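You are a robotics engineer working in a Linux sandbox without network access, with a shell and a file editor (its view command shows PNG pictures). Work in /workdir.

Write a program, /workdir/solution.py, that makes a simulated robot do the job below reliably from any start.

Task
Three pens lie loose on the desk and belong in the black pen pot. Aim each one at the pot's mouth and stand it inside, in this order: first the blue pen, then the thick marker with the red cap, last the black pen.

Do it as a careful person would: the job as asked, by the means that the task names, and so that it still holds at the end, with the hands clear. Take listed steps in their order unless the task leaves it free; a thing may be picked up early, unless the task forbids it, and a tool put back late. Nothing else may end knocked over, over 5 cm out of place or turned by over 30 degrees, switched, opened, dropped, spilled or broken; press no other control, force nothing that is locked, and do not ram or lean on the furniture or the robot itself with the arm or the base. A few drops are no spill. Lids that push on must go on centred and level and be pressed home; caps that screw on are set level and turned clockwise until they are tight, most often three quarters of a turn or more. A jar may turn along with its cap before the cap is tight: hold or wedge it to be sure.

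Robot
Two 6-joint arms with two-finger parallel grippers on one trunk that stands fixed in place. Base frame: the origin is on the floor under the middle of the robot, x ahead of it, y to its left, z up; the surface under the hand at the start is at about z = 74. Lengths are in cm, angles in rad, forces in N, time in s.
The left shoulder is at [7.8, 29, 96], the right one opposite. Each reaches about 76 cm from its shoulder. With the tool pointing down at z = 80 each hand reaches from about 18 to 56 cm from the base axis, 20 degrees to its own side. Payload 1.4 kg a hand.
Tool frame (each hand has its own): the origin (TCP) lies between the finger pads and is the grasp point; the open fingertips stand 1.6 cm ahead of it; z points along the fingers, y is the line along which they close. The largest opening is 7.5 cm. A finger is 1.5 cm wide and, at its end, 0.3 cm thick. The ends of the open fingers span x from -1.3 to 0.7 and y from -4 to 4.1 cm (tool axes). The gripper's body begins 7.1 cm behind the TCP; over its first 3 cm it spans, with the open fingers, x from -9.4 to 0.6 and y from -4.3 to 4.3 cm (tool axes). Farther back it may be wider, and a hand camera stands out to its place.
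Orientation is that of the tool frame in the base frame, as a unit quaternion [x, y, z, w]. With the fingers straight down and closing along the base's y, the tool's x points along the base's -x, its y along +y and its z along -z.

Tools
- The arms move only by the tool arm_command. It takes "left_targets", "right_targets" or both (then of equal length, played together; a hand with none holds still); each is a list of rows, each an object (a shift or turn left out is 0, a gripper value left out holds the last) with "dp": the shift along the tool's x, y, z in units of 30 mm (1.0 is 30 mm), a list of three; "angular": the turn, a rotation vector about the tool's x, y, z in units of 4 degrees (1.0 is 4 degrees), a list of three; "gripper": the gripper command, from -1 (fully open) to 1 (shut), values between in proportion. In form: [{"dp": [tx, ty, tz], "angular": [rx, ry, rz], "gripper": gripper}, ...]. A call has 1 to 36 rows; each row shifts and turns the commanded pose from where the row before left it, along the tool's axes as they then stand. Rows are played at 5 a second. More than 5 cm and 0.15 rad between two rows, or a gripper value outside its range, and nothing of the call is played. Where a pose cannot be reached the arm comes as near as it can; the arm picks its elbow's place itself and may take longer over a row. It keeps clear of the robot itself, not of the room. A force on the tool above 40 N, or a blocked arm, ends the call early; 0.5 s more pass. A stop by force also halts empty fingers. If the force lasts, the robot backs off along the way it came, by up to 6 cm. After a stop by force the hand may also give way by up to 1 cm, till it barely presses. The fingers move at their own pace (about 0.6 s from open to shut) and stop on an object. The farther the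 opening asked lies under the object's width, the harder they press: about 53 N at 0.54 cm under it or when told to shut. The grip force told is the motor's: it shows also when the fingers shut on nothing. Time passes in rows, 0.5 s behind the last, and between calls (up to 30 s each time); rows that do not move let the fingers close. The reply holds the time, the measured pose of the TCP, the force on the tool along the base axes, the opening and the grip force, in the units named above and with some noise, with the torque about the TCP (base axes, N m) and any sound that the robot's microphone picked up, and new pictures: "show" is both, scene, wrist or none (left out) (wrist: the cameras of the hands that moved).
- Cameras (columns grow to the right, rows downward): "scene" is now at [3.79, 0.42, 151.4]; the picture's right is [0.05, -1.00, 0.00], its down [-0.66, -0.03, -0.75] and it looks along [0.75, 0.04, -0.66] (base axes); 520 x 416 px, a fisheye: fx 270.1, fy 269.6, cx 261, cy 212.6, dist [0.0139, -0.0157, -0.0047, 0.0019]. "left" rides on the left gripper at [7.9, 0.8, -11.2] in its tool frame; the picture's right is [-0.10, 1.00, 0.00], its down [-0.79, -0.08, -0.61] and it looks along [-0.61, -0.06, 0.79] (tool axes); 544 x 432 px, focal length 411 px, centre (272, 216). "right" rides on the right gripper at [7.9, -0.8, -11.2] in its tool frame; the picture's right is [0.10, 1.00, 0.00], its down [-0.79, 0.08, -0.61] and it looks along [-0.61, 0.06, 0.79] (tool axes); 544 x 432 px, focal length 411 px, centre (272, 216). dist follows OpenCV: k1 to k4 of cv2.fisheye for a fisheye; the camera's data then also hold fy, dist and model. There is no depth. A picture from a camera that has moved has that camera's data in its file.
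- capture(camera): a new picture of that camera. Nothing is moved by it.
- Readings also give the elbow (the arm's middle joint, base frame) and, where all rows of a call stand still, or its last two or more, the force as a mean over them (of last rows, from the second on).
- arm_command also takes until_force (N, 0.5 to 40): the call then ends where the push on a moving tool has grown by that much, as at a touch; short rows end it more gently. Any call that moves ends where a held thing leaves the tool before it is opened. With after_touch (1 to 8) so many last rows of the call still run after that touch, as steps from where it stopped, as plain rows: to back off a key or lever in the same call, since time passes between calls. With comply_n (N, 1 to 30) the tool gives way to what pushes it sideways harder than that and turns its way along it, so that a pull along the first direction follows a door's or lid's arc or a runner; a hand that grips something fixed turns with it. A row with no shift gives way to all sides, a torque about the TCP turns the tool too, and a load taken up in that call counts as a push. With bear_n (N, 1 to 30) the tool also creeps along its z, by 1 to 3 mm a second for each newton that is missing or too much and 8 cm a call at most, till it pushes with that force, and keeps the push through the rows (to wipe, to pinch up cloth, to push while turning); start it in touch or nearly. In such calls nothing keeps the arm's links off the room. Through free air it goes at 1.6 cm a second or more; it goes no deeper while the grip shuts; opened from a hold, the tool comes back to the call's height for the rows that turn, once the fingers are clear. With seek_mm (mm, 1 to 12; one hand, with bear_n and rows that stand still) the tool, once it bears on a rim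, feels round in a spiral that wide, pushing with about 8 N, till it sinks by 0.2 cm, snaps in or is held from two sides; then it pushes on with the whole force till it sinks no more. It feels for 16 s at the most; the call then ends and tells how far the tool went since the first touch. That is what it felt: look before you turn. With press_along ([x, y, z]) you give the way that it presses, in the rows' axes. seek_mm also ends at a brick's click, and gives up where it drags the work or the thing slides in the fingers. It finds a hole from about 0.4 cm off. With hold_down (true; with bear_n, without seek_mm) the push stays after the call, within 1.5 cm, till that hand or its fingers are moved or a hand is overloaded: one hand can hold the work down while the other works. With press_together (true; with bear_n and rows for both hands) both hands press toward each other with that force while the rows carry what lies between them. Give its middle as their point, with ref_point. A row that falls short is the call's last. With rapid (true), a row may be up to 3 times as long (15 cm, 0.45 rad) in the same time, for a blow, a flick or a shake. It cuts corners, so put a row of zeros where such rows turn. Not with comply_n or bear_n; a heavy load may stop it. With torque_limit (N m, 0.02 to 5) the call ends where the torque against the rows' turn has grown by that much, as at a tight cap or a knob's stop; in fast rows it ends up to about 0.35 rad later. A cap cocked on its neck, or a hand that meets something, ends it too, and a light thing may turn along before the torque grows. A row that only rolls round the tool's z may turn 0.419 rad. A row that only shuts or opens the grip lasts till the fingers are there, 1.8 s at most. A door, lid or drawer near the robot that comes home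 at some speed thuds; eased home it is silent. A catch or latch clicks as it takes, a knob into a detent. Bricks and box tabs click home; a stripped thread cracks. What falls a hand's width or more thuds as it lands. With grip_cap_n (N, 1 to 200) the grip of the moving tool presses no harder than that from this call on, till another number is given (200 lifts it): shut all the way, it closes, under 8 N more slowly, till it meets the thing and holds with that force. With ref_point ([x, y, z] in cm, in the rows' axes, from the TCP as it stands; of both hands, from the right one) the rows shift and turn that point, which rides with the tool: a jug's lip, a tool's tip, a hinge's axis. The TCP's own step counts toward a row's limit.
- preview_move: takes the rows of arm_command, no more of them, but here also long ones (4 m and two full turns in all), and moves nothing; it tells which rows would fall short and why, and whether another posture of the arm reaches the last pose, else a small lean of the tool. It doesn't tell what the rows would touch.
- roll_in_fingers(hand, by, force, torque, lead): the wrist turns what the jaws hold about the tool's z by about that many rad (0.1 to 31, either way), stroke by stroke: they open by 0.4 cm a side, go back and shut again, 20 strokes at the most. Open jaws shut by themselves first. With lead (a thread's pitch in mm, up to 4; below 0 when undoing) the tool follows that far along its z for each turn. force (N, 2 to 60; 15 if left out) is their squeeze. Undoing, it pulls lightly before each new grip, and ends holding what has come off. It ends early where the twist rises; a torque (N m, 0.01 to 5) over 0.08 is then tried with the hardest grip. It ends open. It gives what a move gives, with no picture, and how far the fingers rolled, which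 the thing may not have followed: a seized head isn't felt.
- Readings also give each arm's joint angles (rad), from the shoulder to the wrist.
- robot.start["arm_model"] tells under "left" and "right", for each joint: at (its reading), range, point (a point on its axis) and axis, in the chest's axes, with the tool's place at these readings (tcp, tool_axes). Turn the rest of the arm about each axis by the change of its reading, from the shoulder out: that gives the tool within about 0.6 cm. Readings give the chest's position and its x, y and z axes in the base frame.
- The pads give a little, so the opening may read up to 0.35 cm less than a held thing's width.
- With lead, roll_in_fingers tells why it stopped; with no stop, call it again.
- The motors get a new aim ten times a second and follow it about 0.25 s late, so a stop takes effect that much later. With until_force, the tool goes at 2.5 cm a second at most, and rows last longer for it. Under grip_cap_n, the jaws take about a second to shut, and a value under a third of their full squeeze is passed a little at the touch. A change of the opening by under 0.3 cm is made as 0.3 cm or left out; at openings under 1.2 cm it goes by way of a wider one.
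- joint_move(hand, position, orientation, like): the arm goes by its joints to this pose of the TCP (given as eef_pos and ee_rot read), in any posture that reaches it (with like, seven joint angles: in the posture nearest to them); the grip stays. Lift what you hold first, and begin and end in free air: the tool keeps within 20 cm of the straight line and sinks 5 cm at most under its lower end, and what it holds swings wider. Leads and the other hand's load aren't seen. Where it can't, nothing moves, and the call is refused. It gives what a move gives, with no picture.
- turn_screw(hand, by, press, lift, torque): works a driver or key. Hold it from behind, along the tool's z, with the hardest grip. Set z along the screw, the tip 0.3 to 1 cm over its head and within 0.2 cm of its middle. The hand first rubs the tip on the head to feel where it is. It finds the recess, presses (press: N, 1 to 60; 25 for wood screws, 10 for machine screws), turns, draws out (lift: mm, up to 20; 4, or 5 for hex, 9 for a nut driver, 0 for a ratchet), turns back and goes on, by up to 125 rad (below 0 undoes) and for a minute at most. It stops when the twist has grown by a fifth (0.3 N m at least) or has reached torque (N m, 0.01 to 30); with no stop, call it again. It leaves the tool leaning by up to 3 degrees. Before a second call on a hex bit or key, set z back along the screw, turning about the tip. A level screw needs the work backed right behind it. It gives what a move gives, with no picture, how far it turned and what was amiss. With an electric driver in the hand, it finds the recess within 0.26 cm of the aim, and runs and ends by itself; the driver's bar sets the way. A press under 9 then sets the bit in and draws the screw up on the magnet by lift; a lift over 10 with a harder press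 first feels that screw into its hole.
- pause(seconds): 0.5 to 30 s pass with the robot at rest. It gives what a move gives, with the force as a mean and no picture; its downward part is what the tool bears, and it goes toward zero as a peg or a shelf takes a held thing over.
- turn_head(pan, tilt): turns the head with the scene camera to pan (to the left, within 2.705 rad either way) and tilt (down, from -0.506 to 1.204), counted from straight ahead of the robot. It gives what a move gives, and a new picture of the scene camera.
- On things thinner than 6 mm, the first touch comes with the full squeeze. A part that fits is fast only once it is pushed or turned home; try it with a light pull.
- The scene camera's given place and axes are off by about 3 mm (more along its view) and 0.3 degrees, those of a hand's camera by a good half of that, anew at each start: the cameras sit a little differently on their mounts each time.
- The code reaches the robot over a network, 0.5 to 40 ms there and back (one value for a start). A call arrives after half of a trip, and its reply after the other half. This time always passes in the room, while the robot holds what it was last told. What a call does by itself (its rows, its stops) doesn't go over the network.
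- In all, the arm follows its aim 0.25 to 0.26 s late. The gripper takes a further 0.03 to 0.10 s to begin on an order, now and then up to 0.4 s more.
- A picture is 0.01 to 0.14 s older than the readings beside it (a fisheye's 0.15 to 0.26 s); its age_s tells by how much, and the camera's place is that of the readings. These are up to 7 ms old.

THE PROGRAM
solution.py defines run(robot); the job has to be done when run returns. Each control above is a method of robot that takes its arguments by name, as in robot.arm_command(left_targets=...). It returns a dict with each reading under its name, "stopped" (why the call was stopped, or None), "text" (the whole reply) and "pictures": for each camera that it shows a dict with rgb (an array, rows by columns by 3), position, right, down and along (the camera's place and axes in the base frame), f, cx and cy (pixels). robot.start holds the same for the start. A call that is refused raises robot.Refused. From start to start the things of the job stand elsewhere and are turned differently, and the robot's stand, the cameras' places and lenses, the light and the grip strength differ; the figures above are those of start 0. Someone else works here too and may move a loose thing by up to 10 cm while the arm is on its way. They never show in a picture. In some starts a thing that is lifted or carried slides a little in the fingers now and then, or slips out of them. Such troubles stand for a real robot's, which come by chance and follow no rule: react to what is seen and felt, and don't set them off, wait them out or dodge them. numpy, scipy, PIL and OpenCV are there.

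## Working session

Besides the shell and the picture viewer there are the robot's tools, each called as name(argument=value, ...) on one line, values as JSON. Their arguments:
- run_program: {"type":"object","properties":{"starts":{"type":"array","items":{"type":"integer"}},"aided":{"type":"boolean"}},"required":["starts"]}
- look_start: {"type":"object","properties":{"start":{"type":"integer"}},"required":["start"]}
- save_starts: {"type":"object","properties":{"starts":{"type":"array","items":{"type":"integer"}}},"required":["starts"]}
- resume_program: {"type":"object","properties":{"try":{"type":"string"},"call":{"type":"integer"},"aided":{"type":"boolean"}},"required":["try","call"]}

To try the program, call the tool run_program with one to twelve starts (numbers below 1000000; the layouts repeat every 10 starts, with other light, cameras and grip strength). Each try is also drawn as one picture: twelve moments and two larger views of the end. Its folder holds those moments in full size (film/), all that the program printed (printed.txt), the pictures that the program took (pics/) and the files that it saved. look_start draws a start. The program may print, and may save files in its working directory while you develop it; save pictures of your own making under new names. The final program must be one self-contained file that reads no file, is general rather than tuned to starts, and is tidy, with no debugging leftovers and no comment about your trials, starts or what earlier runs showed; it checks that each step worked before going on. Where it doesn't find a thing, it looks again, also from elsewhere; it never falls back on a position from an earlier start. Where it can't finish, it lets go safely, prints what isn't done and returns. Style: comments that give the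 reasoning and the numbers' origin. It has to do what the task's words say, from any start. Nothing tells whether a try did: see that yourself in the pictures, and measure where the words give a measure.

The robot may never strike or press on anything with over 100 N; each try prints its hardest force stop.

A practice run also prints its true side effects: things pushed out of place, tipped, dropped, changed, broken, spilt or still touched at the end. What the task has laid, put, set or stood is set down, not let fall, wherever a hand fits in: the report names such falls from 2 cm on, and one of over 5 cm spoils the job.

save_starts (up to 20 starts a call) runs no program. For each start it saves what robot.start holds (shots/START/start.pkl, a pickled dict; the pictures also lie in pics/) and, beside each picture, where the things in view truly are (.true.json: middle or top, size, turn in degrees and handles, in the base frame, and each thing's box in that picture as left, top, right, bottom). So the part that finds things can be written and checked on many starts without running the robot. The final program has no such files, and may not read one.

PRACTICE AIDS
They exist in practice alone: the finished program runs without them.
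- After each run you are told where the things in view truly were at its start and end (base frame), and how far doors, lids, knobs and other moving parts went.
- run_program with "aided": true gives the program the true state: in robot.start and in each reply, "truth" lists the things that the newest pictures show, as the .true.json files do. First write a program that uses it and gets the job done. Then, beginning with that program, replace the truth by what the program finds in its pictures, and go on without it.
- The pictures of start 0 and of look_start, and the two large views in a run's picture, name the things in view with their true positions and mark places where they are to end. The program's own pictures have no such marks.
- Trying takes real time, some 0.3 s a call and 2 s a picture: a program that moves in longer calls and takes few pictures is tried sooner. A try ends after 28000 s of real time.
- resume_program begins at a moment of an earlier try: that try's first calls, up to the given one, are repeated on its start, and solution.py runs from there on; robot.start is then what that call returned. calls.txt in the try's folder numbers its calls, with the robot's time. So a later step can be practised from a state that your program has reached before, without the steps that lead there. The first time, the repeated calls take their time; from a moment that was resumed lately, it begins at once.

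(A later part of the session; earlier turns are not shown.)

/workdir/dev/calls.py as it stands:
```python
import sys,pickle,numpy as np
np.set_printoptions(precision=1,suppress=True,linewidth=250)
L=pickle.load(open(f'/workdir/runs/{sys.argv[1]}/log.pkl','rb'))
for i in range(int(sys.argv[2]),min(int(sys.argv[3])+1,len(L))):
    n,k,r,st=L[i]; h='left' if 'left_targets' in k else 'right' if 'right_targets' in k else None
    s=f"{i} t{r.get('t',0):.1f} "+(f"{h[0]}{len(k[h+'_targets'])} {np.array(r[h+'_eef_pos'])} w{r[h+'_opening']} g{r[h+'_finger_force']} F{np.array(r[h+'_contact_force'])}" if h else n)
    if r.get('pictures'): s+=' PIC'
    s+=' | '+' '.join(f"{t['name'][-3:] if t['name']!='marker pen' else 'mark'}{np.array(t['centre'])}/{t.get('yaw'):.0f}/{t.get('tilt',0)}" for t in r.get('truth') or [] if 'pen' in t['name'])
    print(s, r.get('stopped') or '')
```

run_program(starts=[40,41,42,43,44,45,46,47,48,49], aided=true)

```text
start 40: the program ran to its end; ended at 405 s after 232 calls; force stops 0; side effects: pens pen3 was dropped, not set down; picture: runs/009_start40/film.png
truly, at the start (base frame, cm): pen middle [50.5, -5.5, 74.5], turned -90.0 degrees; pen pot middle [54.0, 5.0, 78.9], turned -90.0 degrees; marker pen middle [60.6, -7.2, 74.9], turned 99.0 degrees; pen middle [51.1, 16.4, 74.5], turned -15.0 degrees; keyboard middle [56.5, -40.0, 75.3], turned -88.0 degrees
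truly, at the end (base frame, cm): pen middle [54.4, 4.6, 80.3], turned -90.0 degrees; pen pot middle [54.3, 5.1, 78.9], turned -89.0 degrees; marker pen middle [56.0, 4.8, 81.1], turned 25.0 degrees; pen middle [54.4, 6.9, 80.5], turned -168.0 degrees; keyboard middle [56.5, -40.0, 75.3], turned -88.0 degrees
(41) STAGED drop on the way right@[ 53.9    5.65 103.41] w0.82 <blue  [ 4.1  -0.    1.94] [-0.98  0.   -0.17] s0.72>
(43) Looking again: the blue pen slipped out of the fingers.
(47) STAGED hide 
(191) STAGED drop on the way right@[ 52.15   6.19 105.8 ] w1.08 <black [4.2 0.  2.4] [ 0.97 -0.    0.26] s0.75>
(193) Looking again: the black pen slipped out of the fingers.
(218) All three pens stand in the pot.
(220) absent [0.64, 0.21, 0.47]
(222) absent [0.18, 0.0, 0.18]
(224) absent [0.26, 0.25, 0.41]
(227) absent [0.26, 0.12, 0.51]
(229) absent [0.23, 0.0, 0.17]
(231) absent [0.3, 0.03, 0.27]

start 41: the program ran to its end; ended at 264 s after 174 calls; force stops 0; side effects: pens marker4 is still touched; picture: runs/009_start41/film.png
truly, at the start (base frame, cm): pen middle [54.8, -12.4, 74.5], turned -107.0 degrees; pen pot middle [63.1, -1.5, 78.9], turned 92.0 degrees; marker pen middle [66.1, -10.2, 74.9], turned -13.0 degrees; pen middle [58.0, 14.8, 74.5], turned 177.0 degrees
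truly, at the end (base frame, cm): pen middle [65.1, -0.3, 81.1], turned 33.0 degrees; pen pot middle [63.2, -1.5, 78.9], turned 92.0 degrees; marker pen middle [46.8, 1.7, 85.2], turned -39.0 degrees; pen middle [58.0, 14.8, 74.5], turned 177.0 degrees; mug middle [75.0, 7.0, 78.7], turned 110.0 degrees; lid middle [88.0, 9.0, 95.0], turned -90.0 degrees; microfibre cloth middle [75.1, 32.9, 74.3], its own corners [[57.4, 48.7, 74.3], [59.5, 16.4, 74.4], [91.7, 17.8, 74.3], [89.7, 50.0, 74.5]], 100% lying open; sponge middle [73.8, -21.0, 75.6]; water bottle middle [88.0, 9.0, 84.6], turned -90.0 degrees
0.64] s0.78>
(113) Looking again: the marker with the red cap slipped out of the fingers.
(156) Looking again: the right arm stopped (short of its aim).
(157) Looking again: the left arm stopped (short of its aim).
(158) Looking again: the left arm stopped (short of its aim).
(159) Looking again: the left arm stopped (short of its aim).
(160) Looking again: the left arm stopped (short of its aim).
(161) Looking again: the left arm stopped (short of its aim).
(162) Looking again: the left arm stopped (short of its aim).
(163) Looking again: the left arm stopped (short of its aim).
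(164) Looking again: the left arm stopped (short of its aim).
(165) Looking again: the left arm stopped (short of its aim).
(166) Looking again: the left arm stopped (short of its aim).
(167) Looking again: the left arm stopped (short of its aim).
(168) Looking again: the left arm stopped (short of its aim).
(169) Looking again: the left arm stopped (short of its aim).
(170) Looking again: the left arm stopped (short of its aim).
(171) Looking again: the left arm stopped (short of its aim).
(173) Not done: marker with the red cap, black pen
(174) CRASH Traceback (most recent call last):
  File "solution.py", line 1345, in run
    _ST['job']=Job(_Rec(robot)); _ST['job'].run()
                                 ~~~~~~~~~~~~~~^^
  File "solution.py", line 1374, in _r
    self.travel(arm, plan_view(arm, room.pot + [ahead, -aside * arm.side, 0], 20, 55, 44, 0))
    ~~~~~~~~~~~^^^^^^^^^^^^^^^^^^^^^^^^^^^^^^^^^^^^^^^^^^^^^^^^^^^^^^^^^^^^^^^^^^^^^^^^^^^^^^
  File "solution.py", line 1366, in _t
    _travel(self,arm,goal)
    ~~~~~~~^^^^^^^^^^^^^^^
  File "solution.py", line 971, in travel
    arm.follow(route, pace=0.8 if arm.held else 1.0)
    ~~~~~~~~~~^^^^^^^^^^^^^^^^^^^^^^^^^^^^^^^^^^^^^^
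  File "solution.py", line 264, in follow
    self.play([pose @ nudge((1 - s) * rotation_of(lead), (1 - s) * lead[:3, 3])
    ~~~~~~~~~^^^^^^^^^^^^^^^^^^^^^^^^^^^^^^^^^^^^^^^^^^^^^^^^^^^^^^^^^^^^^^^^^^
               for pose, s in zip(poses, share)], rest=1)
               ^^^^^^^^^^^^^^^^^^^^^^^^^^^^^^^^^^^^^^^^^^
  File "solution.py", line 247, in play
    self.command(rows[first:first + 36], aims[min(first + 36, len(rows))])
    ~~~~~~~~~~~~^^^^^^^^^^^^^^^^^^^^^^^^^^^^^^^^^^^^^^^^^^^^^^^^^^^^^^^^^^
  File "solution.py", line 238, in command
    raise Setback(f"the {self.name} arm stopped ({self.reply['stopped'] or 'short of its aim'})")
<run_path>.Setback: the right arm stopped (short of its aim)

start 42: the program ran to its end; ended at 504 s after 330 calls; force stops 0; side effects: none; picture: runs/009_start42/film.png
truly, at the start (base frame, cm): pen middle [47.5, -9.6, 74.5], turned 157.0 degrees; pen pot middle [54.0, 0.0, 78.9], turned -90.0 degrees; marker pen middle [58.5, -13.5, 74.9], turned -90.0 degrees; pen middle [50.5, 13.5, 74.5], turned -90.0 degrees
truly, at the end (base frame, cm): pen middle [54.3, 1.1, 80.3], turned -132.0 degrees; pen pot middle [54.4, 0.3, 78.9], turned -90.0 degrees; marker pen middle [55.5, 0.0, 80.6], turned 47.0 degrees; pen middle [53.1, -1.0, 80.6], turned 122.0 degrees; keyboard middle [56.5, -45.0, 75.3], turned -88.0 degrees
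(73) Looking again: the right arm stopped (short of its aim).
(171) STAGED hide <marke [44.99 -7.22 74.9 ] [ 0.48 -0.88  0.  ] s0.78>
(251) STAGED drop on the way left@[ 53.3    3.63 103.87] w1.11 <black [4.16 0.   2.38] [ 0.97 -0.    0.26] s0.74>
(253) Looking again: the black pen slipped out of the fingers.
(288) STAGED drop at pot left@[53.12  1.44 95.09] w0.87 <black [4.06 0.   2.36] [-0.97  0.   -0.26] s0.72>
(290) Looking again: the black pen slipped out of the fingers.
(316) All three pens stand in the pot.
(318) absent [0.44, 0.21, 0.43]
(320) absent [0.18, 0.25, 0.17]
(322) absent [0.3, 0.31, 0.41]
(325) absent [0.32, 0.22, 0.51]
(327) absent [0.2, 0.04, 0.19]
(329) absent [0.37, 0.02, 0.4]

start 43: the program ran to its end; ended at 423 s after 278 calls; force stops 0; side effects: none; picture: runs/009_start43/film.png
truly, at the start (base frame, cm): pen middle [50.5, -15.5, 74.5], turned -90.0 degrees; pen pot middle [54.0, -5.0, 78.9], turned -90.0 degrees; marker pen middle [59.6, -14.7, 74.9], turned -148.0 degrees; pen middle [48.1, 9.3, 74.5], turned 69.0 degrees
truly, at the end (base frame, cm): pen middle [55.9, -2.9, 81.1], turned 50.0 degrees; pen pot middle [54.7, -4.7, 78.9], turned -90.0 degrees; marker pen middle [54.7, -3.7, 80.9], turned 50.0 degrees; pen middle [53.2, -5.0, 80.4], turned 127.0 degrees; keyboard middle [56.5, -50.0, 75.3], turned -88.0 degrees
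(4) STAGED hide <blue  [ 50.49 -15.    74.5 ] [-0.01 -1.    0.  ] s0.67>
(41) STAGED drop on the way right@[ 46.78 -16.95  87.33] w0.88 <blue  [4.28 0.   2.01] [ 0.98 -0.    0.17] s0.77>
(43) Looking again: the blue pen slipped out of the fingers.
(147) STAGED drop on the way left@[40.61  4.04 96.03] w1.88 <marke [ 4.55 -0.    2.08] [-0.97  0.   -0.26] s0.75>
(149) Looking again: the marker with the red cap slipped out of the fingers.
(264) All three pens stand in the pot.
(266) absent [0.39, 0.32, 0.48]
(268) absent [0.18, 0.14, 0.17]
(270) absent [0.27, 0.24, 0.46]
(273) absent [0.35, 0.22, 0.76]
(275) absent [0.2, 0.0, 0.11]
(277) absent [0.17, 0.02, 0.24]

start 44: the program ran to its end; ended at 451 s after 277 calls; force stops 0; side effects: none; picture: runs/009_start44/film.png
truly, at the start (base frame, cm): pen middle [55.5, -10.5, 74.5], turned -90.0 degrees; pen pot middle [59.0, 0.0, 78.9], turned -90.0 degrees; marker pen middle [65.2, -11.6, 74.9], turned -16.0 degrees; pen middle [56.3, 12.6, 74.5], turned -19.0 degrees
truly, at the end (base frame, cm): pen middle [60.5, 0.1, 80.4], turned 65.0 degrees; pen pot middle [59.1, 0.0, 78.9], turned -90.0 degrees; marker pen middle [59.0, -1.0, 80.6], turned -37.0 degrees; pen middle [57.6, 0.4, 80.5], turned 56.0 degrees
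(90) Looking again: the marker with the red cap is no longer where it was seen.
(93) STAGED hide <marke [68.02 -7.29 74.9 ] [ 0.98 -0.18  0.  ] s0.72>
(163) STAGED drop at pot left@[ 57.     0.35 104.15] w1.94 <marke [4.63 0.   2.1 ] [-0.97  0.   -0.26] s0.75>
(165) Looking again: the marker with the red cap slipped out of the fingers.
(204) STAGED drop on the way left@[46.13  4.36 94.67] w0.88 <black [ 0.08 -0.    1.25] [-0.97 -0.    0.26] s0.83>
(206) Looking again: the black pen slipped out of the fingers.
(263) All three pens stand in the pot.
(265) absent [0.41, 0.27, 0.42]
(267) absent [0.18, 0.17, 0.19]
(269) absent [0.26, 0.29, 0.46]
(272) absent [0.27, 0.26, 0.37]
(274) absent [0.14, 0.14, 0.1]
(276) absent [0.23, 0.07, 0.35]

start 45: the program ran to its end; ended at 389 s after 248 calls; force stops 0; side effects: none; picture: runs/009_start45/film.png
truly, at the start (base frame, cm): pen middle [42.4, -1.2, 74.5], turned 90.0 degrees; pen pot middle [49.8, 5.3, 78.9], turned 169.0 degrees; marker pen middle [52.7, -3.5, 74.9], turned 11.0 degrees; pen middle [49.1, 20.0, 74.5], turned -176.0 degrees; keyboard middle [51.5, -40.0, 75.3], turned -88.0 degrees; sponge middle [63.8, -16.0, 75.6]; black headphones middle [73.4, -30.0, 78.3], turned -90.0 degrees; snack bar middle [76.5, -17.2, 75.0], turned -6.0 degrees; mug middle [65.0, 12.0, 78.7], turned 110.0 degrees
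truly, at the end (base frame, cm): pen middle [50.5, 5.5, 80.3], turned -159.0 degrees; pen pot middle [50.0, 5.5, 78.9], turned 169.0 degrees; marker pen middle [51.3, 4.3, 81.1], turned -69.0 degrees; pen middle [50.0, 6.7, 80.4], turned -155.0 degrees; keyboard middle [51.5, -40.0, 75.3], turned -88.0 degrees
(4) STAGED hide <blue  [42.35 -1.55 74.5 ] [0.02 1.   0.  ] s0.87>
(93) STAGED drop on the way right@[31.04  6.02 84.01] w1.57 <marke [-1.81 -0.    1.71] [-0.94 -0.    0.34] s0.88>
(95) Looking again: the marker with the red cap slipped out of the fingers.
(207) STAGED drop at pot right@[ 48.89   5.84 103.55] w1.15 <black [4.21 0.   2.4 ] [ 0.97 -0.    0.26] s0.75>
(209) Looking again: the black pen slipped out of the fingers.
(234) All three pens stand in the pot.
(236) absent [0.47, 0.44, 0.33]
(238) absent [0.2, 0.13, 0.19]
(240) absent [0.32, 0.22, 0.38]
(243) absent [0.24, 0.2, 0.43]
(245) absent [0.18, 0.13, 0.18]
(247) absent [0.18, 0.03, 0.23]

start 46: the program ran to its end; ended at 420 s after 246 calls; force stops 0; side effects: none; picture: runs/009_start46/film.png
truly, at the start (base frame, cm): pen middle [48.2, -10.3, 74.5], turned -39.0 degrees; pen pot middle [54.0, 0.0, 78.9], turned -90.0 degrees; marker pen middle [59.6, -13.7, 74.9], turned 88.0 degrees; pen middle [48.2, 12.9, 74.5], turned -175.0 degrees
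truly, at the end (base frame, cm): pen middle [53.7, -0.4, 80.2], turned 37.0 degrees; pen pot middle [54.0, 0.0, 78.9], turned -90.0 degrees; marker pen middle [55.1, 1.7, 81.1], turned -177.0 degrees; pen middle [56.1, -0.5, 81.0], turned -142.0 degrees; keyboard middle [56.5, -45.0, 75.3], turned -88.0 degrees
(4) STAGED hide <blue  [48.61 -9.9  74.5 ] [ 0.79 -0.62  0.  ] s0.80>
(45) STAGED drop at pot right@[ 55.64   2.32 103.77] w1.1 <blue  [4.17 0.   2.39] [ 0.97 -0.    0.26] s0.81>
(47) Looking again: the blue pen slipped out of the fingers.
(121) STAGED drop at pot right@[53.31  0.08 98.56] w1.58 <marke [4.51 0.   2.06] [0.97 0.   0.26] s0.65>
(123) Looking again: the marker with the red cap slipped out of the fingers.
(232) All three pens stand in the pot.
(234) absent [0.43, 0.2, 0.4]
(236) absent [0.18, 0.15, 0.17]
(238) absent [0.25, 0.23, 0.42]
(241) absent [0.33, 0.18, 0.56]
(243) absent [0.17, 0.22, 0.29]
(245) absent [0.22, 0.02, 0.42]

start 47: the program ran to its end; ended at 429 s after 267 calls; force stops 0; side effects: none; picture: runs/009_start47/film.png
truly, at the start (base frame, cm): pen middle [45.5, -10.5, 74.5], turned -90.0 degrees; pen pot middle [49.0, 0.0, 78.9], turned -90.0 degrees; marker pen middle [55.1, -10.9, 74.9], turned 14.0 degrees; pen middle [43.5, 14.5, 74.5], turned -80.0 degrees; sponge middle [63.8, -21.0, 75.6]
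truly, at the end (base frame, cm): pen middle [49.7, -1.1, 80.3], turned -107.0 degrees; pen pot middle [49.6, -0.4, 78.9], turned -91.0 degrees; marker pen middle [48.4, 0.5, 81.1], turned -61.0 degrees; pen middle [50.6, 0.9, 80.5], turned -54.0 degrees; keyboard middle [51.5, -45.0, 75.3], turned -88.0 degrees
(4) STAGED hide <blue  [45.65 -9.46 74.5 ] [-0.03 -1.    0.  ] s0.74>
(79) STAGED drop at pot right@[49.4   0.81 97.3 ] w0.82 <blue  [ 4.19 -0.    2.39] [-0.97  0.   -0.26] s0.74>
(81) Looking again: the blue pen slipped out of the fingers.
(139) Looking again: the marker with the red cap is no longer where it was seen.
(253) All three pens stand in the pot.
(255) absent [0.44, 0.33, 0.34]
(257) absent [0.18, 0.16, 0.19]
(259) absent [0.33, 0.25, 0.56]
(262) absent [0.26, 0.17, 0.49]
(264) absent [0.2, 0.0, 0.06]
(266) absent [0.36, 0.03, 0.37]

start 48: the program ran to its end; ended at 454 s after 266 calls; force stops 0; side effects: none; picture: runs/009_start48/film.png
truly, at the start (base frame, cm): pen middle [50.5, -15.5, 74.5], turned -90.0 degrees; pen pot middle [54.0, -5.0, 78.9], turned -90.0 degrees; marker pen middle [58.3, -17.5, 74.9], turned -104.0 degrees; pen middle [47.6, 7.5, 74.5], turned -56.0 degrees
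truly, at the end (base frame, cm): pen middle [54.1, -3.4, 80.4], turned 37.0 degrees; pen pot middle [54.3, -4.9, 78.9], turned -91.0 degrees; marker pen middle [53.2, -4.9, 80.7], turned 112.0 degrees; pen middle [54.1, -6.2, 80.4], turned -160.0 degrees; keyboard middle [56.5, -50.0, 75.3], turned -88.0 degrees
(40) Looking again: the right arm stopped (stopped in row 5 (right hand): the held thing left the tool; the commanded pose is now the measured one).
(128) STAGED drop at pot right@[54.55 -3.85 98.34] w1.82 <marke [4.68 0.   1.31] [-1.    0.   -0.09] s0.72>
(130) Looking again: the marker with the red cap slipped out of the fingers.
(156) STAGED hide <black [47.2   8.51 74.5 ] [ 0.55 -0.84  0.  ] s0.85>
(175) Looking again: the left arm stopped (stopped in row 5 (left hand): the held thing left the tool; the commanded pose is now the measured one).
(224) STAGED drop at pot right@[53.67 -6.66 96.92] w0.84 <black [4.15 0.   2.38] [-0.97  0.   -0.26] s0.75>
(226) Looking again: the black pen slipped out of the fingers.
(252) All three pens stand in the pot.
(254) absent [0.37, 0.23, 0.32]
(256) absent [0.16, 0.0, 0.15]
(258) absent [0.32, 0.24, 0.44]
(261) absent [0.32, 0.23, 0.54]
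(263) absent [0.14, 0.0, 0.2]
(265) absent [0.17, 0.04, 0.28]

start 49: the program ran to its end; ended at 553 s after 269 calls; force stops 0; side effects: none; picture: runs/009_start49/film.png
truly, at the start (base frame, cm): pen middle [49.5, -10.6, 74.5], turned -38.0 degrees; pen pot middle [54.0, 0.0, 78.9], turned -90.0 degrees; marker pen middle [58.5, -13.5, 74.9], turned -90.0 degrees; pen middle [47.9, 12.7, 74.5], turned -92.0 degrees; keyboard middle [56.5, -45.0, 75.3], turned -88.0 degrees
truly, at the end (base frame, cm): pen middle [55.5, 2.1, 81.0], turned 61.0 degrees; pen pot middle [54.3, 0.2, 78.9], turned -90.0 degrees; marker pen middle [37.7, 2.7, 74.8], turned -47.0 degrees; pen middle [47.9, 12.7, 74.5], turned -92.0 degrees; keyboard middle [56.5, -45.0, 75.3], turned -88.0 degrees
(40) STAGED drop on the way right@[ 50.38  -2.3  103.8 ] w1.12 <blue  [4.24 0.   1.96] [ 0.98 -0.    0.17] s0.81>
(42) Looking again: the blue pen slipped out of the fingers.
(46) STAGED hide <blue  [30.16 -6.54 74.5 ] [ 0.91 -0.41  0.  ] s0.87>
(154) STAGED drop on the way right@[41.72 -0.47 86.71] w1.94 <marke [4.49 0.   2.06] [-0.97 -0.   -0.26] s0.76>
(156) Looking again: the marker with the red cap slipped out of the fingers.
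(163) Looking again: the right arm stopped (short of its aim).
(169) Looking again: the right arm stopped (short of its aim).
(175) Looking again: the right arm stopped (short of its aim).
(181) Looking again: the right arm stopped (short of its aim).
(187) Looking again: the right arm stopped (short of its aim).
(193) Looking again: the right arm stopped (short of its aim).
(199) Looking again: the right arm stopped (short of its aim).
(205) Looking again: the right arm stopped (short of its aim).
(211) Looking again: the right arm stopped (short of its aim).
(217) Looking again: the right arm stopped (short of its aim).
(223) Looking again: the right arm stopped (short of its aim).
(229) Looking again: the right arm stopped (short of its aim).
(235) Looking again: the right arm stopped (short of its aim).
(241) Looking again: the right arm stopped (short of its aim).
(247) Looking again: the right arm stopped (short of its aim).
(253) Looking again: the right arm stopped (short of its aim).
(255) Not done: marker with the red cap, black pen
(257) absent [0.41, 0.53, 0.83]
(259) absent [0.32, 0.54, 0.75]
(261) absent [0.26, 0.25, 0.45]
(264) absent [0.33, 0.51, 0.71]
(266) absent [0.33, 0.81, 0.77]
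(268) absent [0.37, 0.24, 0.85]
```

```bash
cd /workdir; python3 dev/calls.py 009_start41 110 160 | cut -c1-210; grep -n "" runs/009_start41/trace.txt | sed -n '/STAGED/,/157/p' | cut -c1-200 | head -60
```

```text
110 t174.5 r7 [ 68.9 -10.1  80.2] w1.85 g27.8 F[ 1.4  0.2 -1.8] | pen[65.1 -0.3 81.1]/33/71 pot[63.2 -1.5 78.9]/92/0 mark[ 65.2 -10.3  78. ]/-13/3 pen[58.  14.8 74.5]/177/0 
111 t176.7 r7 [ 67.6 -10.6  87.6] w1.85 g27.7 F[7.6 2.3 0.4] | pen[65.1 -0.3 81.1]/33/71 pot[63.2 -1.5 78.9]/92/0 mark[ 63.9 -10.7  85.3]/-13/4 pen[58.  14.8 74.5]/177/0 
112 t177.6 r1 [ 67.4 -10.7  87.9] w3.55 g0.1 F[-4.5 -1.2 -0.8] | pen[65.1 -0.3 81.1]/33/71 pot[63.2 -1.5 78.9]/92/0 mark[ 63.  -11.   74.9]/-13/0 pen[58.  14.8 74.5]/177/0 
113 t179.6 r1 [ 67.4 -10.8  88. ] w0.0 g24.8 F[ 6.8  3.5 -0.2] | pen[65.1 -0.3 81.1]/33/71 pot[63.2 -1.5 78.9]/92/0 mark[ 63.  -11.   74.9]/-13/0 pen[58.  14.8 74.5]/177/0 
114 t183.8 r18 [ 27.1 -31.9 100.7] w0.0 g25.2 F[2.4 1.  1.3] | pen[65.1 -0.3 81.1]/33/71 pot[63.2 -1.5 78.9]/92/0 mark[ 63.  -11.   74.9]/-13/0 pen[58.  14.8 74.5]/177/0 
115 t184.9 r1 [ 26.9 -32.  100.7] w7.5 g0.0 F[1.9 0.2 0.5] | pen[65.1 -0.3 81.1]/33/71 pot[63.2 -1.5 78.9]/92/0 mark[ 63.  -11.   74.9]/-13/0 pen[58.  14.8 74.5]/177/0 
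116 t0.0 capture PIC | pen[65.1 -0.3 81.1]/33/71 pot[63.2 -1.5 78.9]/92/0 mark[ 63.  -11.   74.9]/-13/0 pen[58.  14.8 74.5]/177/0 
117 t190.3 r17 [ 59.4 -10.   84.9] w7.5 g0.0 F[-9.4 -3.3 -0.7] | pen[65.1 -0.3 81.1]/33/71 pot[63.2 -1.5 78.9]/92/0 mark[ 63.  -11.   74.9]/-13/0 pen[58.  14.8 74.5]/177/0 
118 t191.0 r1 [ 59.4 -10.   84.9] w7.5 g0.1 F[-5.4 -2.5 -0.8] PIC | pen[65.1 -0.3 81.1]/33/71 pot[63.2 -1.5 78.9]/92/0 mark[ 63.  -11.   74.9]/-13/0 pen[58.  14.8 74.5]/177/0 
119 t193.2 r1 [59.7 -9.9 84.8] w3.7 g0.0 F[-8.5 -3.   0.2] | pen[65.1 -0.3 81.1]/33/71 pot[63.2 -1.5 78.9]/92/0 mark[ 63.  -11.   74.9]/-13/0 pen[58.  14.8 74.5]/177/0 
120 t195.1 r7 [58.9 -8.5 80. ] w3.7 g0.1 F[-7.4 -3.5 -0.2] | pen[65.1 -0.3 81.1]/33/71 pot[63.2 -1.5 78.9]/92/0 mark[ 63.  -11.   74.9]/-13/0 pen[58.  14.8 74.5]/177/0 
121 t195.8 r1 [58.9 -8.5 80. ] w3.7 g0.1 F[-7.8 -3.2  0.5] PIC | pen[65.1 -0.3 81.1]/33/71 pot[63.2 -1.5 78.9]/92/0 mark[ 63.  -11.   74.9]/-13/0 pen[58.  14.8 74.5]/177/0 
122 t197.2 r4 [59.  -8.3 77.5] w3.7 g0.1 F[-8.8 -3.8  0.7] | pen[65.1 -0.3 81.1]/33/71 pot[63.2 -1.5 78.9]/92/0 mark[ 63.  -11.   74.9]/-13/0 pen[58.  14.8 74.5]/177/0 
123 t197.9 r1 [59.  -8.4 77.2] w3.7 g0.1 F[-5.  -2.5  2. ] | pen[65.1 -0.3 81.1]/33/71 pot[63.2 -1.5 78.9]/92/0 mark[ 63.  -11.   74.9]/-13/0 pen[58.  14.8 74.5]/177/0 
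124 t198.6 r1 [59.2 -8.3 76.8] w3.7 g0.1 F[-0.3 -0.8  0.5] | pen[65.1 -0.3 81.1]/33/71 pot[63.2 -1.5 78.9]/92/0 mark[ 63.  -11.   74.9]/-13/0 pen[58.  14.8 74.5]/177/0 
125 t199.3 r1 [59.3 -8.2 76.6] w3.7 g0.0 F[-10.3  -4.6   1.9] | pen[65.1 -0.3 81.1]/33/71 pot[63.2 -1.5 78.9]/92/0 mark[ 63.  -11.   74.9]/-13/0 pen[58.  14.8 74.5]/177/0 
126 t200.0 r1 [59.5 -8.3 76.6] w3.7 g0.0 F[7.4 2.7 2.6] | pen[65.1 -0.3 81.1]/33/71 pot[63.2 -1.5 78.9]/92/0 mark[ 63.  -11.   74.9]/-13/0 pen[58.  14.8 74.5]/177/0 
127 t200.8 r1 [59.4 -8.3 76.6] w3.7 g0.1 F[7.1 3.1 4.5] | pen[65.1 -0.3 81.1]/33/71 pot[63.2 -1.5 78.9]/92/0 mark[ 63.  -11.   74.9]/-13/0 pen[58.  14.8 74.5]/177/0 
128 t202.3 r1 [59.3 -8.3 76.4] w1.57 g28.3 F[-12.   -5.    1.9] | pen[65.1 -0.3 81.1]/33/71 pot[63.2 -1.5 78.9]/92/0 mark[ 63.1 -10.9  74.9]/-18/1 pen[58.  14.8 74.5]/177/0 
129 t204.2 r7 [58.4 -8.7 79.3] w1.57 g27.7 F[ 4.2  1.7 -1.6] | pen[65.1 -0.3 81.1]/33/71 pot[63.2 -1.5 78.9]/92/0 mark[ 62.1 -11.2  77.5]/-18/3 pen[58.  14.8 74.5]/177/0 
130 t209.1 r20 [40.3  7.2 81.5] w1.57 g28.3 F[1.1 0.3 2. ] | pen[65.1 -0.3 81.1]/33/71 pot[63.2 -1.5 78.9]/92/0 mark[44.6  3.9 79.8]/-21/10 pen[58.  14.8 74.5]/177/0 
131 t210.9 r6 [40.1  7.2 77.1] w1.57 g28.4 F[-3.  -4.9  1.7] | pen[65.1 -0.3 81.1]/33/71 pot[63.2 -1.5 78.9]/92/0 mark[44.4  3.8 75.5]/-21/11 pen[58.  14.8 74.5]/177/0 
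132 t211.6 r1 [40.   7.1 76.6] w1.57 g28.3 F[-3.2 -4.7 -0.1] | pen[65.1 -0.3 81.1]/33/71 pot[63.2 -1.5 78.9]/92/0 mark[44.3  3.7 75. ]/-21/11 pen[58.  14.8 74.5]/177/0 
133 t212.3 r1 [40.1  7.2 76.6] w1.57 g27.8 F[-3.9 -6.5  2.6] | pen[65.1 -0.3 81.1]/33/71 pot[63.2 -1.5 78.9]/92/0 mark[44.4  3.8 75. ]/-21/11 pen[58.  14.8 74.5]/177/0 
134 t213.0 r1 [40.1  7.3 76.5] w1.57 g28.4 F[-4.3 -5.2  2.6] | pen[65.1 -0.3 81.1]/33/71 pot[63.2 -1.5 78.9]/92/0 mark[44.4  3.9 75. ]/-21/11 pen[58.  14.8 74.5]/177/0 
135 t213.9 r1 [40.4  7.6 76.4] w3.78 g0.1 F[-1.3 -2.8  2.2] | pen[65.1 -0.3 81.1]/33/71 pot[63.2 -1.5 78.9]/92/0 mark[44.5  4.  74.9]/-21/18 pen[58.  14.8 74.5]/177/0 
136 t216.1 r8 [39.4  6.7 80.6] w3.78 g0.0 F[ 1.2  1.3 -1.4] | pen[65.1 -0.3 81.1]/33/71 pot[63.2 -1.5 78.9]/92/0 mark[44.5  4.  74.9]/-21/18 pen[58.  14.8 74.5]/177/0 
137 t220.2 r18 [ 26.8 -31.9 100.3] w3.78 g0.0 F[1.9 0.5 0.9] | pen[65.1 -0.3 81.1]/33/71 pot[63.2 -1.5 78.9]/92/0 mark[44.5  4.  74.9]/-21/18 pen[58.  14.8 74.5]/177/0 
138 t221.2 r1 [ 26.8 -31.9 100.3] w7.48 g0.0 F[2.4 1.2 1.6] | pen[65.1 -0.3 81.1]/33/71 pot[63.2 -1.5 78.9]/92/0 mark[44.5  4.  74.9]/-21/18 pen[58.  14.8 74.5]/177/0 
139 t0.0 capture PIC | pen[65.1 -0.3 81.1]/33/71 pot[63.2 -1.5 78.9]/92/0 mark[44.5  4.  74.9]/-21/18 pen[58.  14.8 74.5]/177/0 
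140 t225.8 l12 [ 49.1  16.2 100.5] w7.5 g0.0 F[-4.3  1.6 -2.3] | pen[65.1 -0.3 81.1]/33/71 pot[63.2 -1.5 78.9]/92/0 mark[44.5  4.  74.9]/-21/18 pen[58.  14.8 74.5]/177/0 
141 t226.6 l1 [ 49.1  16.2 100.5] w7.5 g0.0 F[-5.5  2.1 -1.8] PIC | pen[65.1 -0.3 81.1]/33/71 pot[63.2 -1.5 78.9]/92/0 mark[44.5  4.  74.9]/-21/18 pen[58.  14.8 74.5]/177/0 
142 t233.0 r27 [38.1  5.4 84.8] w7.48 g0.0 F[-2.5 -7.   0.5] | pen[65.1 -0.3 81.1]/33/71 pot[63.2 -1.5 78.9]/92/0 mark[44.5  4.  74.9]/-21/18 pen[58.  14.8 74.5]/177/0 
143 t233.7 r1 [38.1  5.4 84.8] w7.48 g0.0 F[-0.3 -1.6  1. ] PIC | pen[65.1 -0.3 81.1]/33/71 pot[63.2 -1.5 78.9]/92/0 mark[44.5  4.  74.9]/-21/18 pen[58.  14.8 74.5]/177/0 
144 t235.8 r1 [38.2  5.5 84.7] w3.97 g0.0 F[-1.6 -4.7 -0.2] | pen[65.1 -0.3 81.1]/33/71 pot[63.2 -1.5 78.9]/92/0 mark[44.5  4.  74.9]/-21/18 pen[58.  14.8 74.5]/177/0 
145 t237.6 r6 [38.6  6.8 80.1] w3.97 g0.1 F[-2.1 -4.6  1. ] | pen[65.1 -0.3 81.1]/33/71 pot[63.2 -1.5 78.9]/92/0 mark[44.5  4.  74.9]/-21/18 pen[58.  14.8 74.5]/177/0 
146 t238.3 r1 [38.6  6.8 80.1] w3.97 g0.1 F[-1.4 -4.2  0.6] PIC | pen[65.1 -0.3 81.1]/33/71 pot[63.2 -1.5 78.9]/92/0 mark[44.5  4.  74.9]/-21/18 pen[58.  14.8 74.5]/177/0 
147 t239.6 r4 [38.4  7.7 78.2] w3.97 g0.0 F[-0.6 -0.8  1.9] | pen[65.1 -0.3 81.1]/33/71 pot[63.2 -1.5 78.9]/92/0 mark[44.5  4.  74.9]/-21/18 pen[58.  14.8 74.5]/177/0 
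148 t240.4 r1 [38.2  7.5 77.7] w3.97 g0.0 F[-2.  -4.6  2.8] | pen[65.1 -0.3 81.1]/33/71 pot[63.2 -1.5 78.9]/92/0 mark[44.5  4.  74.9]/-21/18 pen[58.  14.8 74.5]/177/0 
149 t241.1 r1 [38.2  7.6 77.4] w3.97 g0.0 F[ 0.6 -0.1  1.7] | pen[65.1 -0.3 81.1]/33/71 pot[63.2 -1.5 78.9]/92/0 mark[44.5  4.  74.9]/-21/18 pen[58.  14.8 74.5]/177/0 
150 t241.8 r1 [38.2  7.4 77.1] w3.97 g0.0 F[0.1 1.4 3.9] | pen[65.1 -0.3 81.1]/33/71 pot[63.2 -1.5 78.9]/92/0 mark[44.5  4.  74.9]/-21/18 pen[58.  14.8 74.5]/177/0 
151 t242.5 r1 [38.2  7.4 76.8] w3.99 g0.4 F[1.7 2.5 3.4] | pen[65.1 -0.3 81.1]/33/71 pot[63.2 -1.5 78.9]/92/0 mark[44.5  4.  74.9]/-21/18 pen[58.  14.8 74.5]/177/0 
152 t243.2 r1 [38.2  7.3 76.8] w3.99 g0.1 F[1.4 4.3 4.1] | pen[65.1 -0.3 81.1]/33/71 pot[63.2 -1.5 78.9]/92/0 mark[44.5  4.  74.9]/-21/18 pen[58.  14.8 74.5]/177/0 
153 t244.0 r1 [38.2  7.3 76.8] w3.99 g0.0 F[0.1 1.5 5.7] | pen[65.1 -0.3 81.1]/33/71 pot[63.2 -1.5 78.9]/92/0 mark[44.5  4.  74.9]/-21/18 pen[58.  14.8 74.5]/177/0 
154 t245.7 r1 [38.1  7.1 76.8] w1.6 g27.0 F[0.5 2.  5.2] | pen[65.1 -0.3 81.1]/33/71 pot[63.2 -1.5 78.9]/92/0 mark[44.5  4.  75. ]/-21/19 pen[58.  14.8 74.5]/177/0 
155 t247.4 r6 [37.7  6.3 79.4] w1.6 g27.0 F[ 0.5  1.8 -2.1] | pen[65.1 -0.3 81.1]/33/71 pot[63.2 -1.5 78.9]/92/0 mark[43.9  3.2 77.4]/-20/20 pen[58.  14.8 74.5]/177/0 
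156 t249.7 r31 [41.7  5.9 87.9] w1.6 g26.9 F[-7.3 -8.5 -3.6] | pen[65.1 -0.3 81.1]/33/71 pot[63.2 -1.5 78.9]/92/0 mark[46.7  1.7 85. ]/-39/13 pen[58.  14.8 74.5]/177/0 
157 t250.5 l12 [ 49.4  16.1 100.6] w7.5 g0.1 F[-1.6  1.9 -1.3] | pen[65.1 -0.3 81.1]/33/71 pot[63.2 -1.5 78.9]/92/0 mark[46.7  1.7 85. ]/-39/13 pen[58.  14.8 74.5]/177/0 
158 t251.3 l12 [ 49.4  16.1 100.6] w7.5 g0.0 F[-2.3  1.6 -0.2] | pen[65.1 -0.3 81.1]/33/71 pot[63.2 -1.5 78.9]/92/0 mark[46.7  1.7 85.1]/-39/13 pen[58.  14.8 74.5]/177/0 
159 t252.1 l12 [ 49.4  16.1 100.6] w7.5 g0.0 F[-1.1  0.7 -0.2] | pen[65.1 -0.3 81.1]/33/71 pot[63.2 -1.5 78.9]/92/0 mark[46.7  1.7 85.1]/-39/13 pen[58.  14.8 74.5]/177/0 
160 t252.8 l12 [ 49.4  16.1 100.6] w7.5 g0.0 F[-1.2  2.  -0.5] | pen[65.1 -0.3 81.1]/33/71 pot[63.2 -1.5 78.9]/92/0 mark[46.7  1.7 85.1]/-39/13 pen[58.  14.8 74.5]/177/0 
41:STAGED drop on the way right@[ 52.15 -12.8   83.63] w0.88 <blue  [-2.05  0.    1.58] [ 0.98 -0.   -0.17] s0.93>
42:Looking again: the blue pen slipped out of the fingers.
43:[41 t79] find_pot  -> [63.15 -1.45 74.  ] 0.54 
44:[41 t79] find_pen  -> <blue  [ 52.45 -10.88  74.5 ] [-0.01 -1.    0.  ] s0.75> 
45:[41 t79] find_pen  -> <marke [ 66.51 -10.28  74.9 ] [ 0.97 -0.23  0.  ] s0.75> 
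46:[41 t79] find_pen  -> <black [58.6  14.71 74.5 ] [ 1.   -0.01  0.  ] s0.76> 
47:[41 t79] plan_entry right@[ 26.36 -31.97  99.98] w7.5 -> <entry [62.75 -1.45 74.3 ] b49 l8 c0.03> 
48:[41 t79] plan_entry left@[26.47 31.76 99.91] w7.5 -> <entry [62.75 -1.45 74.3 ] b-51 l4 c0.09> 
49:[41 t79] plan_grip  -> <grip right flip3 al-4.4 t10 l0 c0.31> 
50:[41 t79] plan_grip  -> <grip right flip0 al0.0 t-5 l0 c0.23> 
51:[43 t84] find_pot  -> [63.15 -1.45 74.  ] 0.54 
52:[43 t84] sight_pot  -> [ -1.49 -12.89  45.4 ] 0.59 
53:[43 t84] sight left@[ 49.26  16.42 101.18] w7.5 ->   [-0.09  0.4  -0.32 -3.84 -0.98 -6.01 -1.8   0.97  0.36]
54:[45] refine <blue  [ 51.85 -11.06  74.5 ] [-0.04 -1.    0.  ] s0.68> moved [-0.6  -0.18  0.  ] -1.9 deg
55:[45 t89] plan_grip  -> <grip right flip3 al-4.4 t10 l0 c0.16> 
56:[48] refine <blue  [ 51.89 -10.94  74.5 ] [-0.03 -1.    0.  ] s0.72> moved [0.04 0.12 0.  ] 0.7 deg
57:[55 t100] feel_way right@[ 51.82 -15.47  75.54] w3.0 -> 0.15 
58:[57 t104] pick  ->  right@[ 50.73 -15.61  78.41] w0.84 <blue  [4.23 0.   1.96] [-0.98  0.   -0.17] s0.72>
59:[57 t104] plan_entry right@[ 50.73 -15.61  78.41] w0.84 -> <entry [63.15 -1.45 74.3 ] b49 l4 c0.12> 
60:[59 t112] sight_pot  -> [ -1.5  -13.09  45.22] 0.59 
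61:[59 t112] find_held  -> <blue  [4.22 0.63 1.97] [-0.98  0.   -0.19] s0.76> was <blue  [4.23 0.   1.96] [-0.98  0.   -0.17] s0.72>| est [63.99 -0.15 99.  ] tilt 87 true-est [ 0.61 -0.05  0.1 ] yaw 3
62:[59 t112] plan_entry right@[ 63.85  -1.23 103.57] w0.84 -> <entry [62.86 -1.49 74.3 ] b49 l4 c0.13> 
63:[62 t115] sight_pot  -> [ -1.51 -13.08  45.14] 0.59 
64:[62 t115] find_held  -> <blue  [4.39 0.81 2.07] [-0.98  0.   -0.19] s0.80> was <blue  [4.22 0.63 1.97] [-0.98  0.   -0.19] s0.76>| est [63.87 -0.02 98.37] tilt 86 true-est [ 0.63 -0.08  0.23] yaw 3
65:[65 t120] sight_pot  -> [ -1.5  -13.09  45.18] 0.58 
66:[65 t120] find_held  -> <blue  [4.19 0.88 2.13] [-0.98  0.   -0.2 ] s0.78> was <blue  [4.39 0.81 2.07] [-0.98  0.   -0.19] s0.80>| est [63.72 -0.28 92.57] tilt 86 true-est [ 0.38 -0.02  0.13] yaw 3
67:[73 t126] feel_way right@[63.6  -1.94 92.92] w0.84 -> 0.07 
68:[74 t126] sight_pot  -> [ -1.52 -13.12  45.27] 0.59 
69:[74 t126] find_held  -> <blue  [4.19 0.88 2.15] [-0.98  0.   -0.17] s0.77> was <blue  [4.19 0.88 2.13] [-0.98  0.   -0.2 ] s0.78>| est [63.57 -0.63 88.31] tilt 85 true-est [ 0.33 -0.17  0.19] yaw 3
70:[88 t137] feel_way right@[63.28 -2.48 85.78] w0.84 -> 0.18 
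71:[88 t137] lower_in right@[63.28 -2.48 85.78] w0.84 -> <blue  [4.19 0.88 2.15] [-0.98  0.   -0.17] s0.77> True 
72:[92 t144] find_pot  -> [63.23 -1.4  74.  ] 0.54 
73:[92 t144] sight_pot  -> [  1.4  -13.95  45.35] 0.51 
74:[92 t144] sight right@[ 53.76 -21.53 100.99] w2.23 ->   [-1.36 -0.5  -1.19  4.9  -3.17 -6.15  1.17 -0.22 -1.14]
75:[93 t146] find_pot  -> [63.23 -1.4  74.  ] 0.54 
76:[93 t146] sight_pot  -> [ -1.4  -13.18  45.29] 0.55 
77:[93 t146] sight left@[ 49.43  16.28 101.17] w7.5 ->   [-0.12  0.58 -0.6  -3.76 -1.12 -5.97 -1.84  1.01  0.36]
78:[93 t146] find_standing  -> <blue  [64.84 -0.37 80.92] [0.31 0.19 0.93] s0.62> | est [64.84 -0.37 80.92] tilt 69 true-est [0.26 0.07 0.18] yaw 33.0 tilt 71 z [74.2, 88.0]
79:[97 t154] find_pot  -> [63.23 -1.4  74.  ] 0.53 
80:[97 t154] find_pen  -> <blue  [58.66 14.64 74.5 ] [-1.    0.01  0.  ] s0.35> 
81:[97 t154] find_pen  -> <marke [ 66.54 -10.21  74.9 ] [ 0.98 -0.21  0.  ] s0.77> 
82:[97 t154] find_pen  -> <black [58.66 14.64 74.5 ] [-1.    0.01  0.  ] s0.76> 
83:[97 t154] plan_entry right@[ 26.12 -32.05 100.08] w7.5 -> <entry [63.23 -3.4  74.3 ] b57 l8 c1.91> 
84:[97 t154] plan_entry left@[26.24 31.93 99.85] w7.5 -> <entry [62.02  0.2  74.3 ] b-51 l4 c1.70> 
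85:[97 t154] plan_grip  -> <grip right flip0 al-4.8 t5 l-20 cinf> 
86:[97 t154] plan_grip  -> <grip right flip3 al-2.4 t-35 l-20 c1.79> 
87:[99] refine <marke [ 67.21 -10.66  74.9 ] [ 0.98 -0.21  0.  ] s0.74> moved [ 0.67 -0.45  0.  ] -0.0 deg
88:[99 t160] plan_grip  -> <grip right flip3 al-2.4 t-35 l-20 c1.48> 
89:[102] refine <marke [ 67.87 -10.84  74.9 ] [ 0.98 -0.21  0.  ] s0.78> moved [ 0.66 -0.18  0.  ] 0.4 deg
90:[102 t166] plan_grip  -> <grip right flip3 al-2.4 t-40 l-15 c1.42> 
91:[104] refine <marke [ 68.28 -10.74  74.9 ] [ 0.97 -0.23  0.  ] s0.78> moved [0.41 0.11 0.  ] -1.1 deg
92:[108 t171] feel_way right@[ 70.05 -11.22  76.41] w3.7 -> -0.55 
93:[110 t174] pick  ->  right@[ 68.98 -11.68  79.05] w1.85 <marke [ 2.01  0.   -0.38] [-0.77 -0.    0.64] s0.78>
94:[110 t174] plan_entry right@[ 68.98 -11.68  79.05] w1.85 -> <entry [63.23 -3.4  74.3 ] b57 l8 c1.91> 
95:[110 t174] plan_entry left@[26.24 31.93 99.85] w7.5 -> <entry [62.02  0.2  74.3 ] b-51 l4 c1.70> 
96:[110 t174] plan_lay_down right@[ 68.98 -11.68  79.05] w1.85 -> [42.9  21.55 75.9 ] 
97:STAGED drop on the way right@[ 67.54 -12.19  86.46] w1.85 <marke [ 2.01  0.   -0.38] [-0.77 -0.    0.64] s0.78>
98:[112 t178] TEXT ['heard: thud']
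99:Looking again: the marker with the red cap slipped out of the fingers.
100:[116 t185] find_pot  -> [63.23 -1.4  74.  ] 0.54 
```

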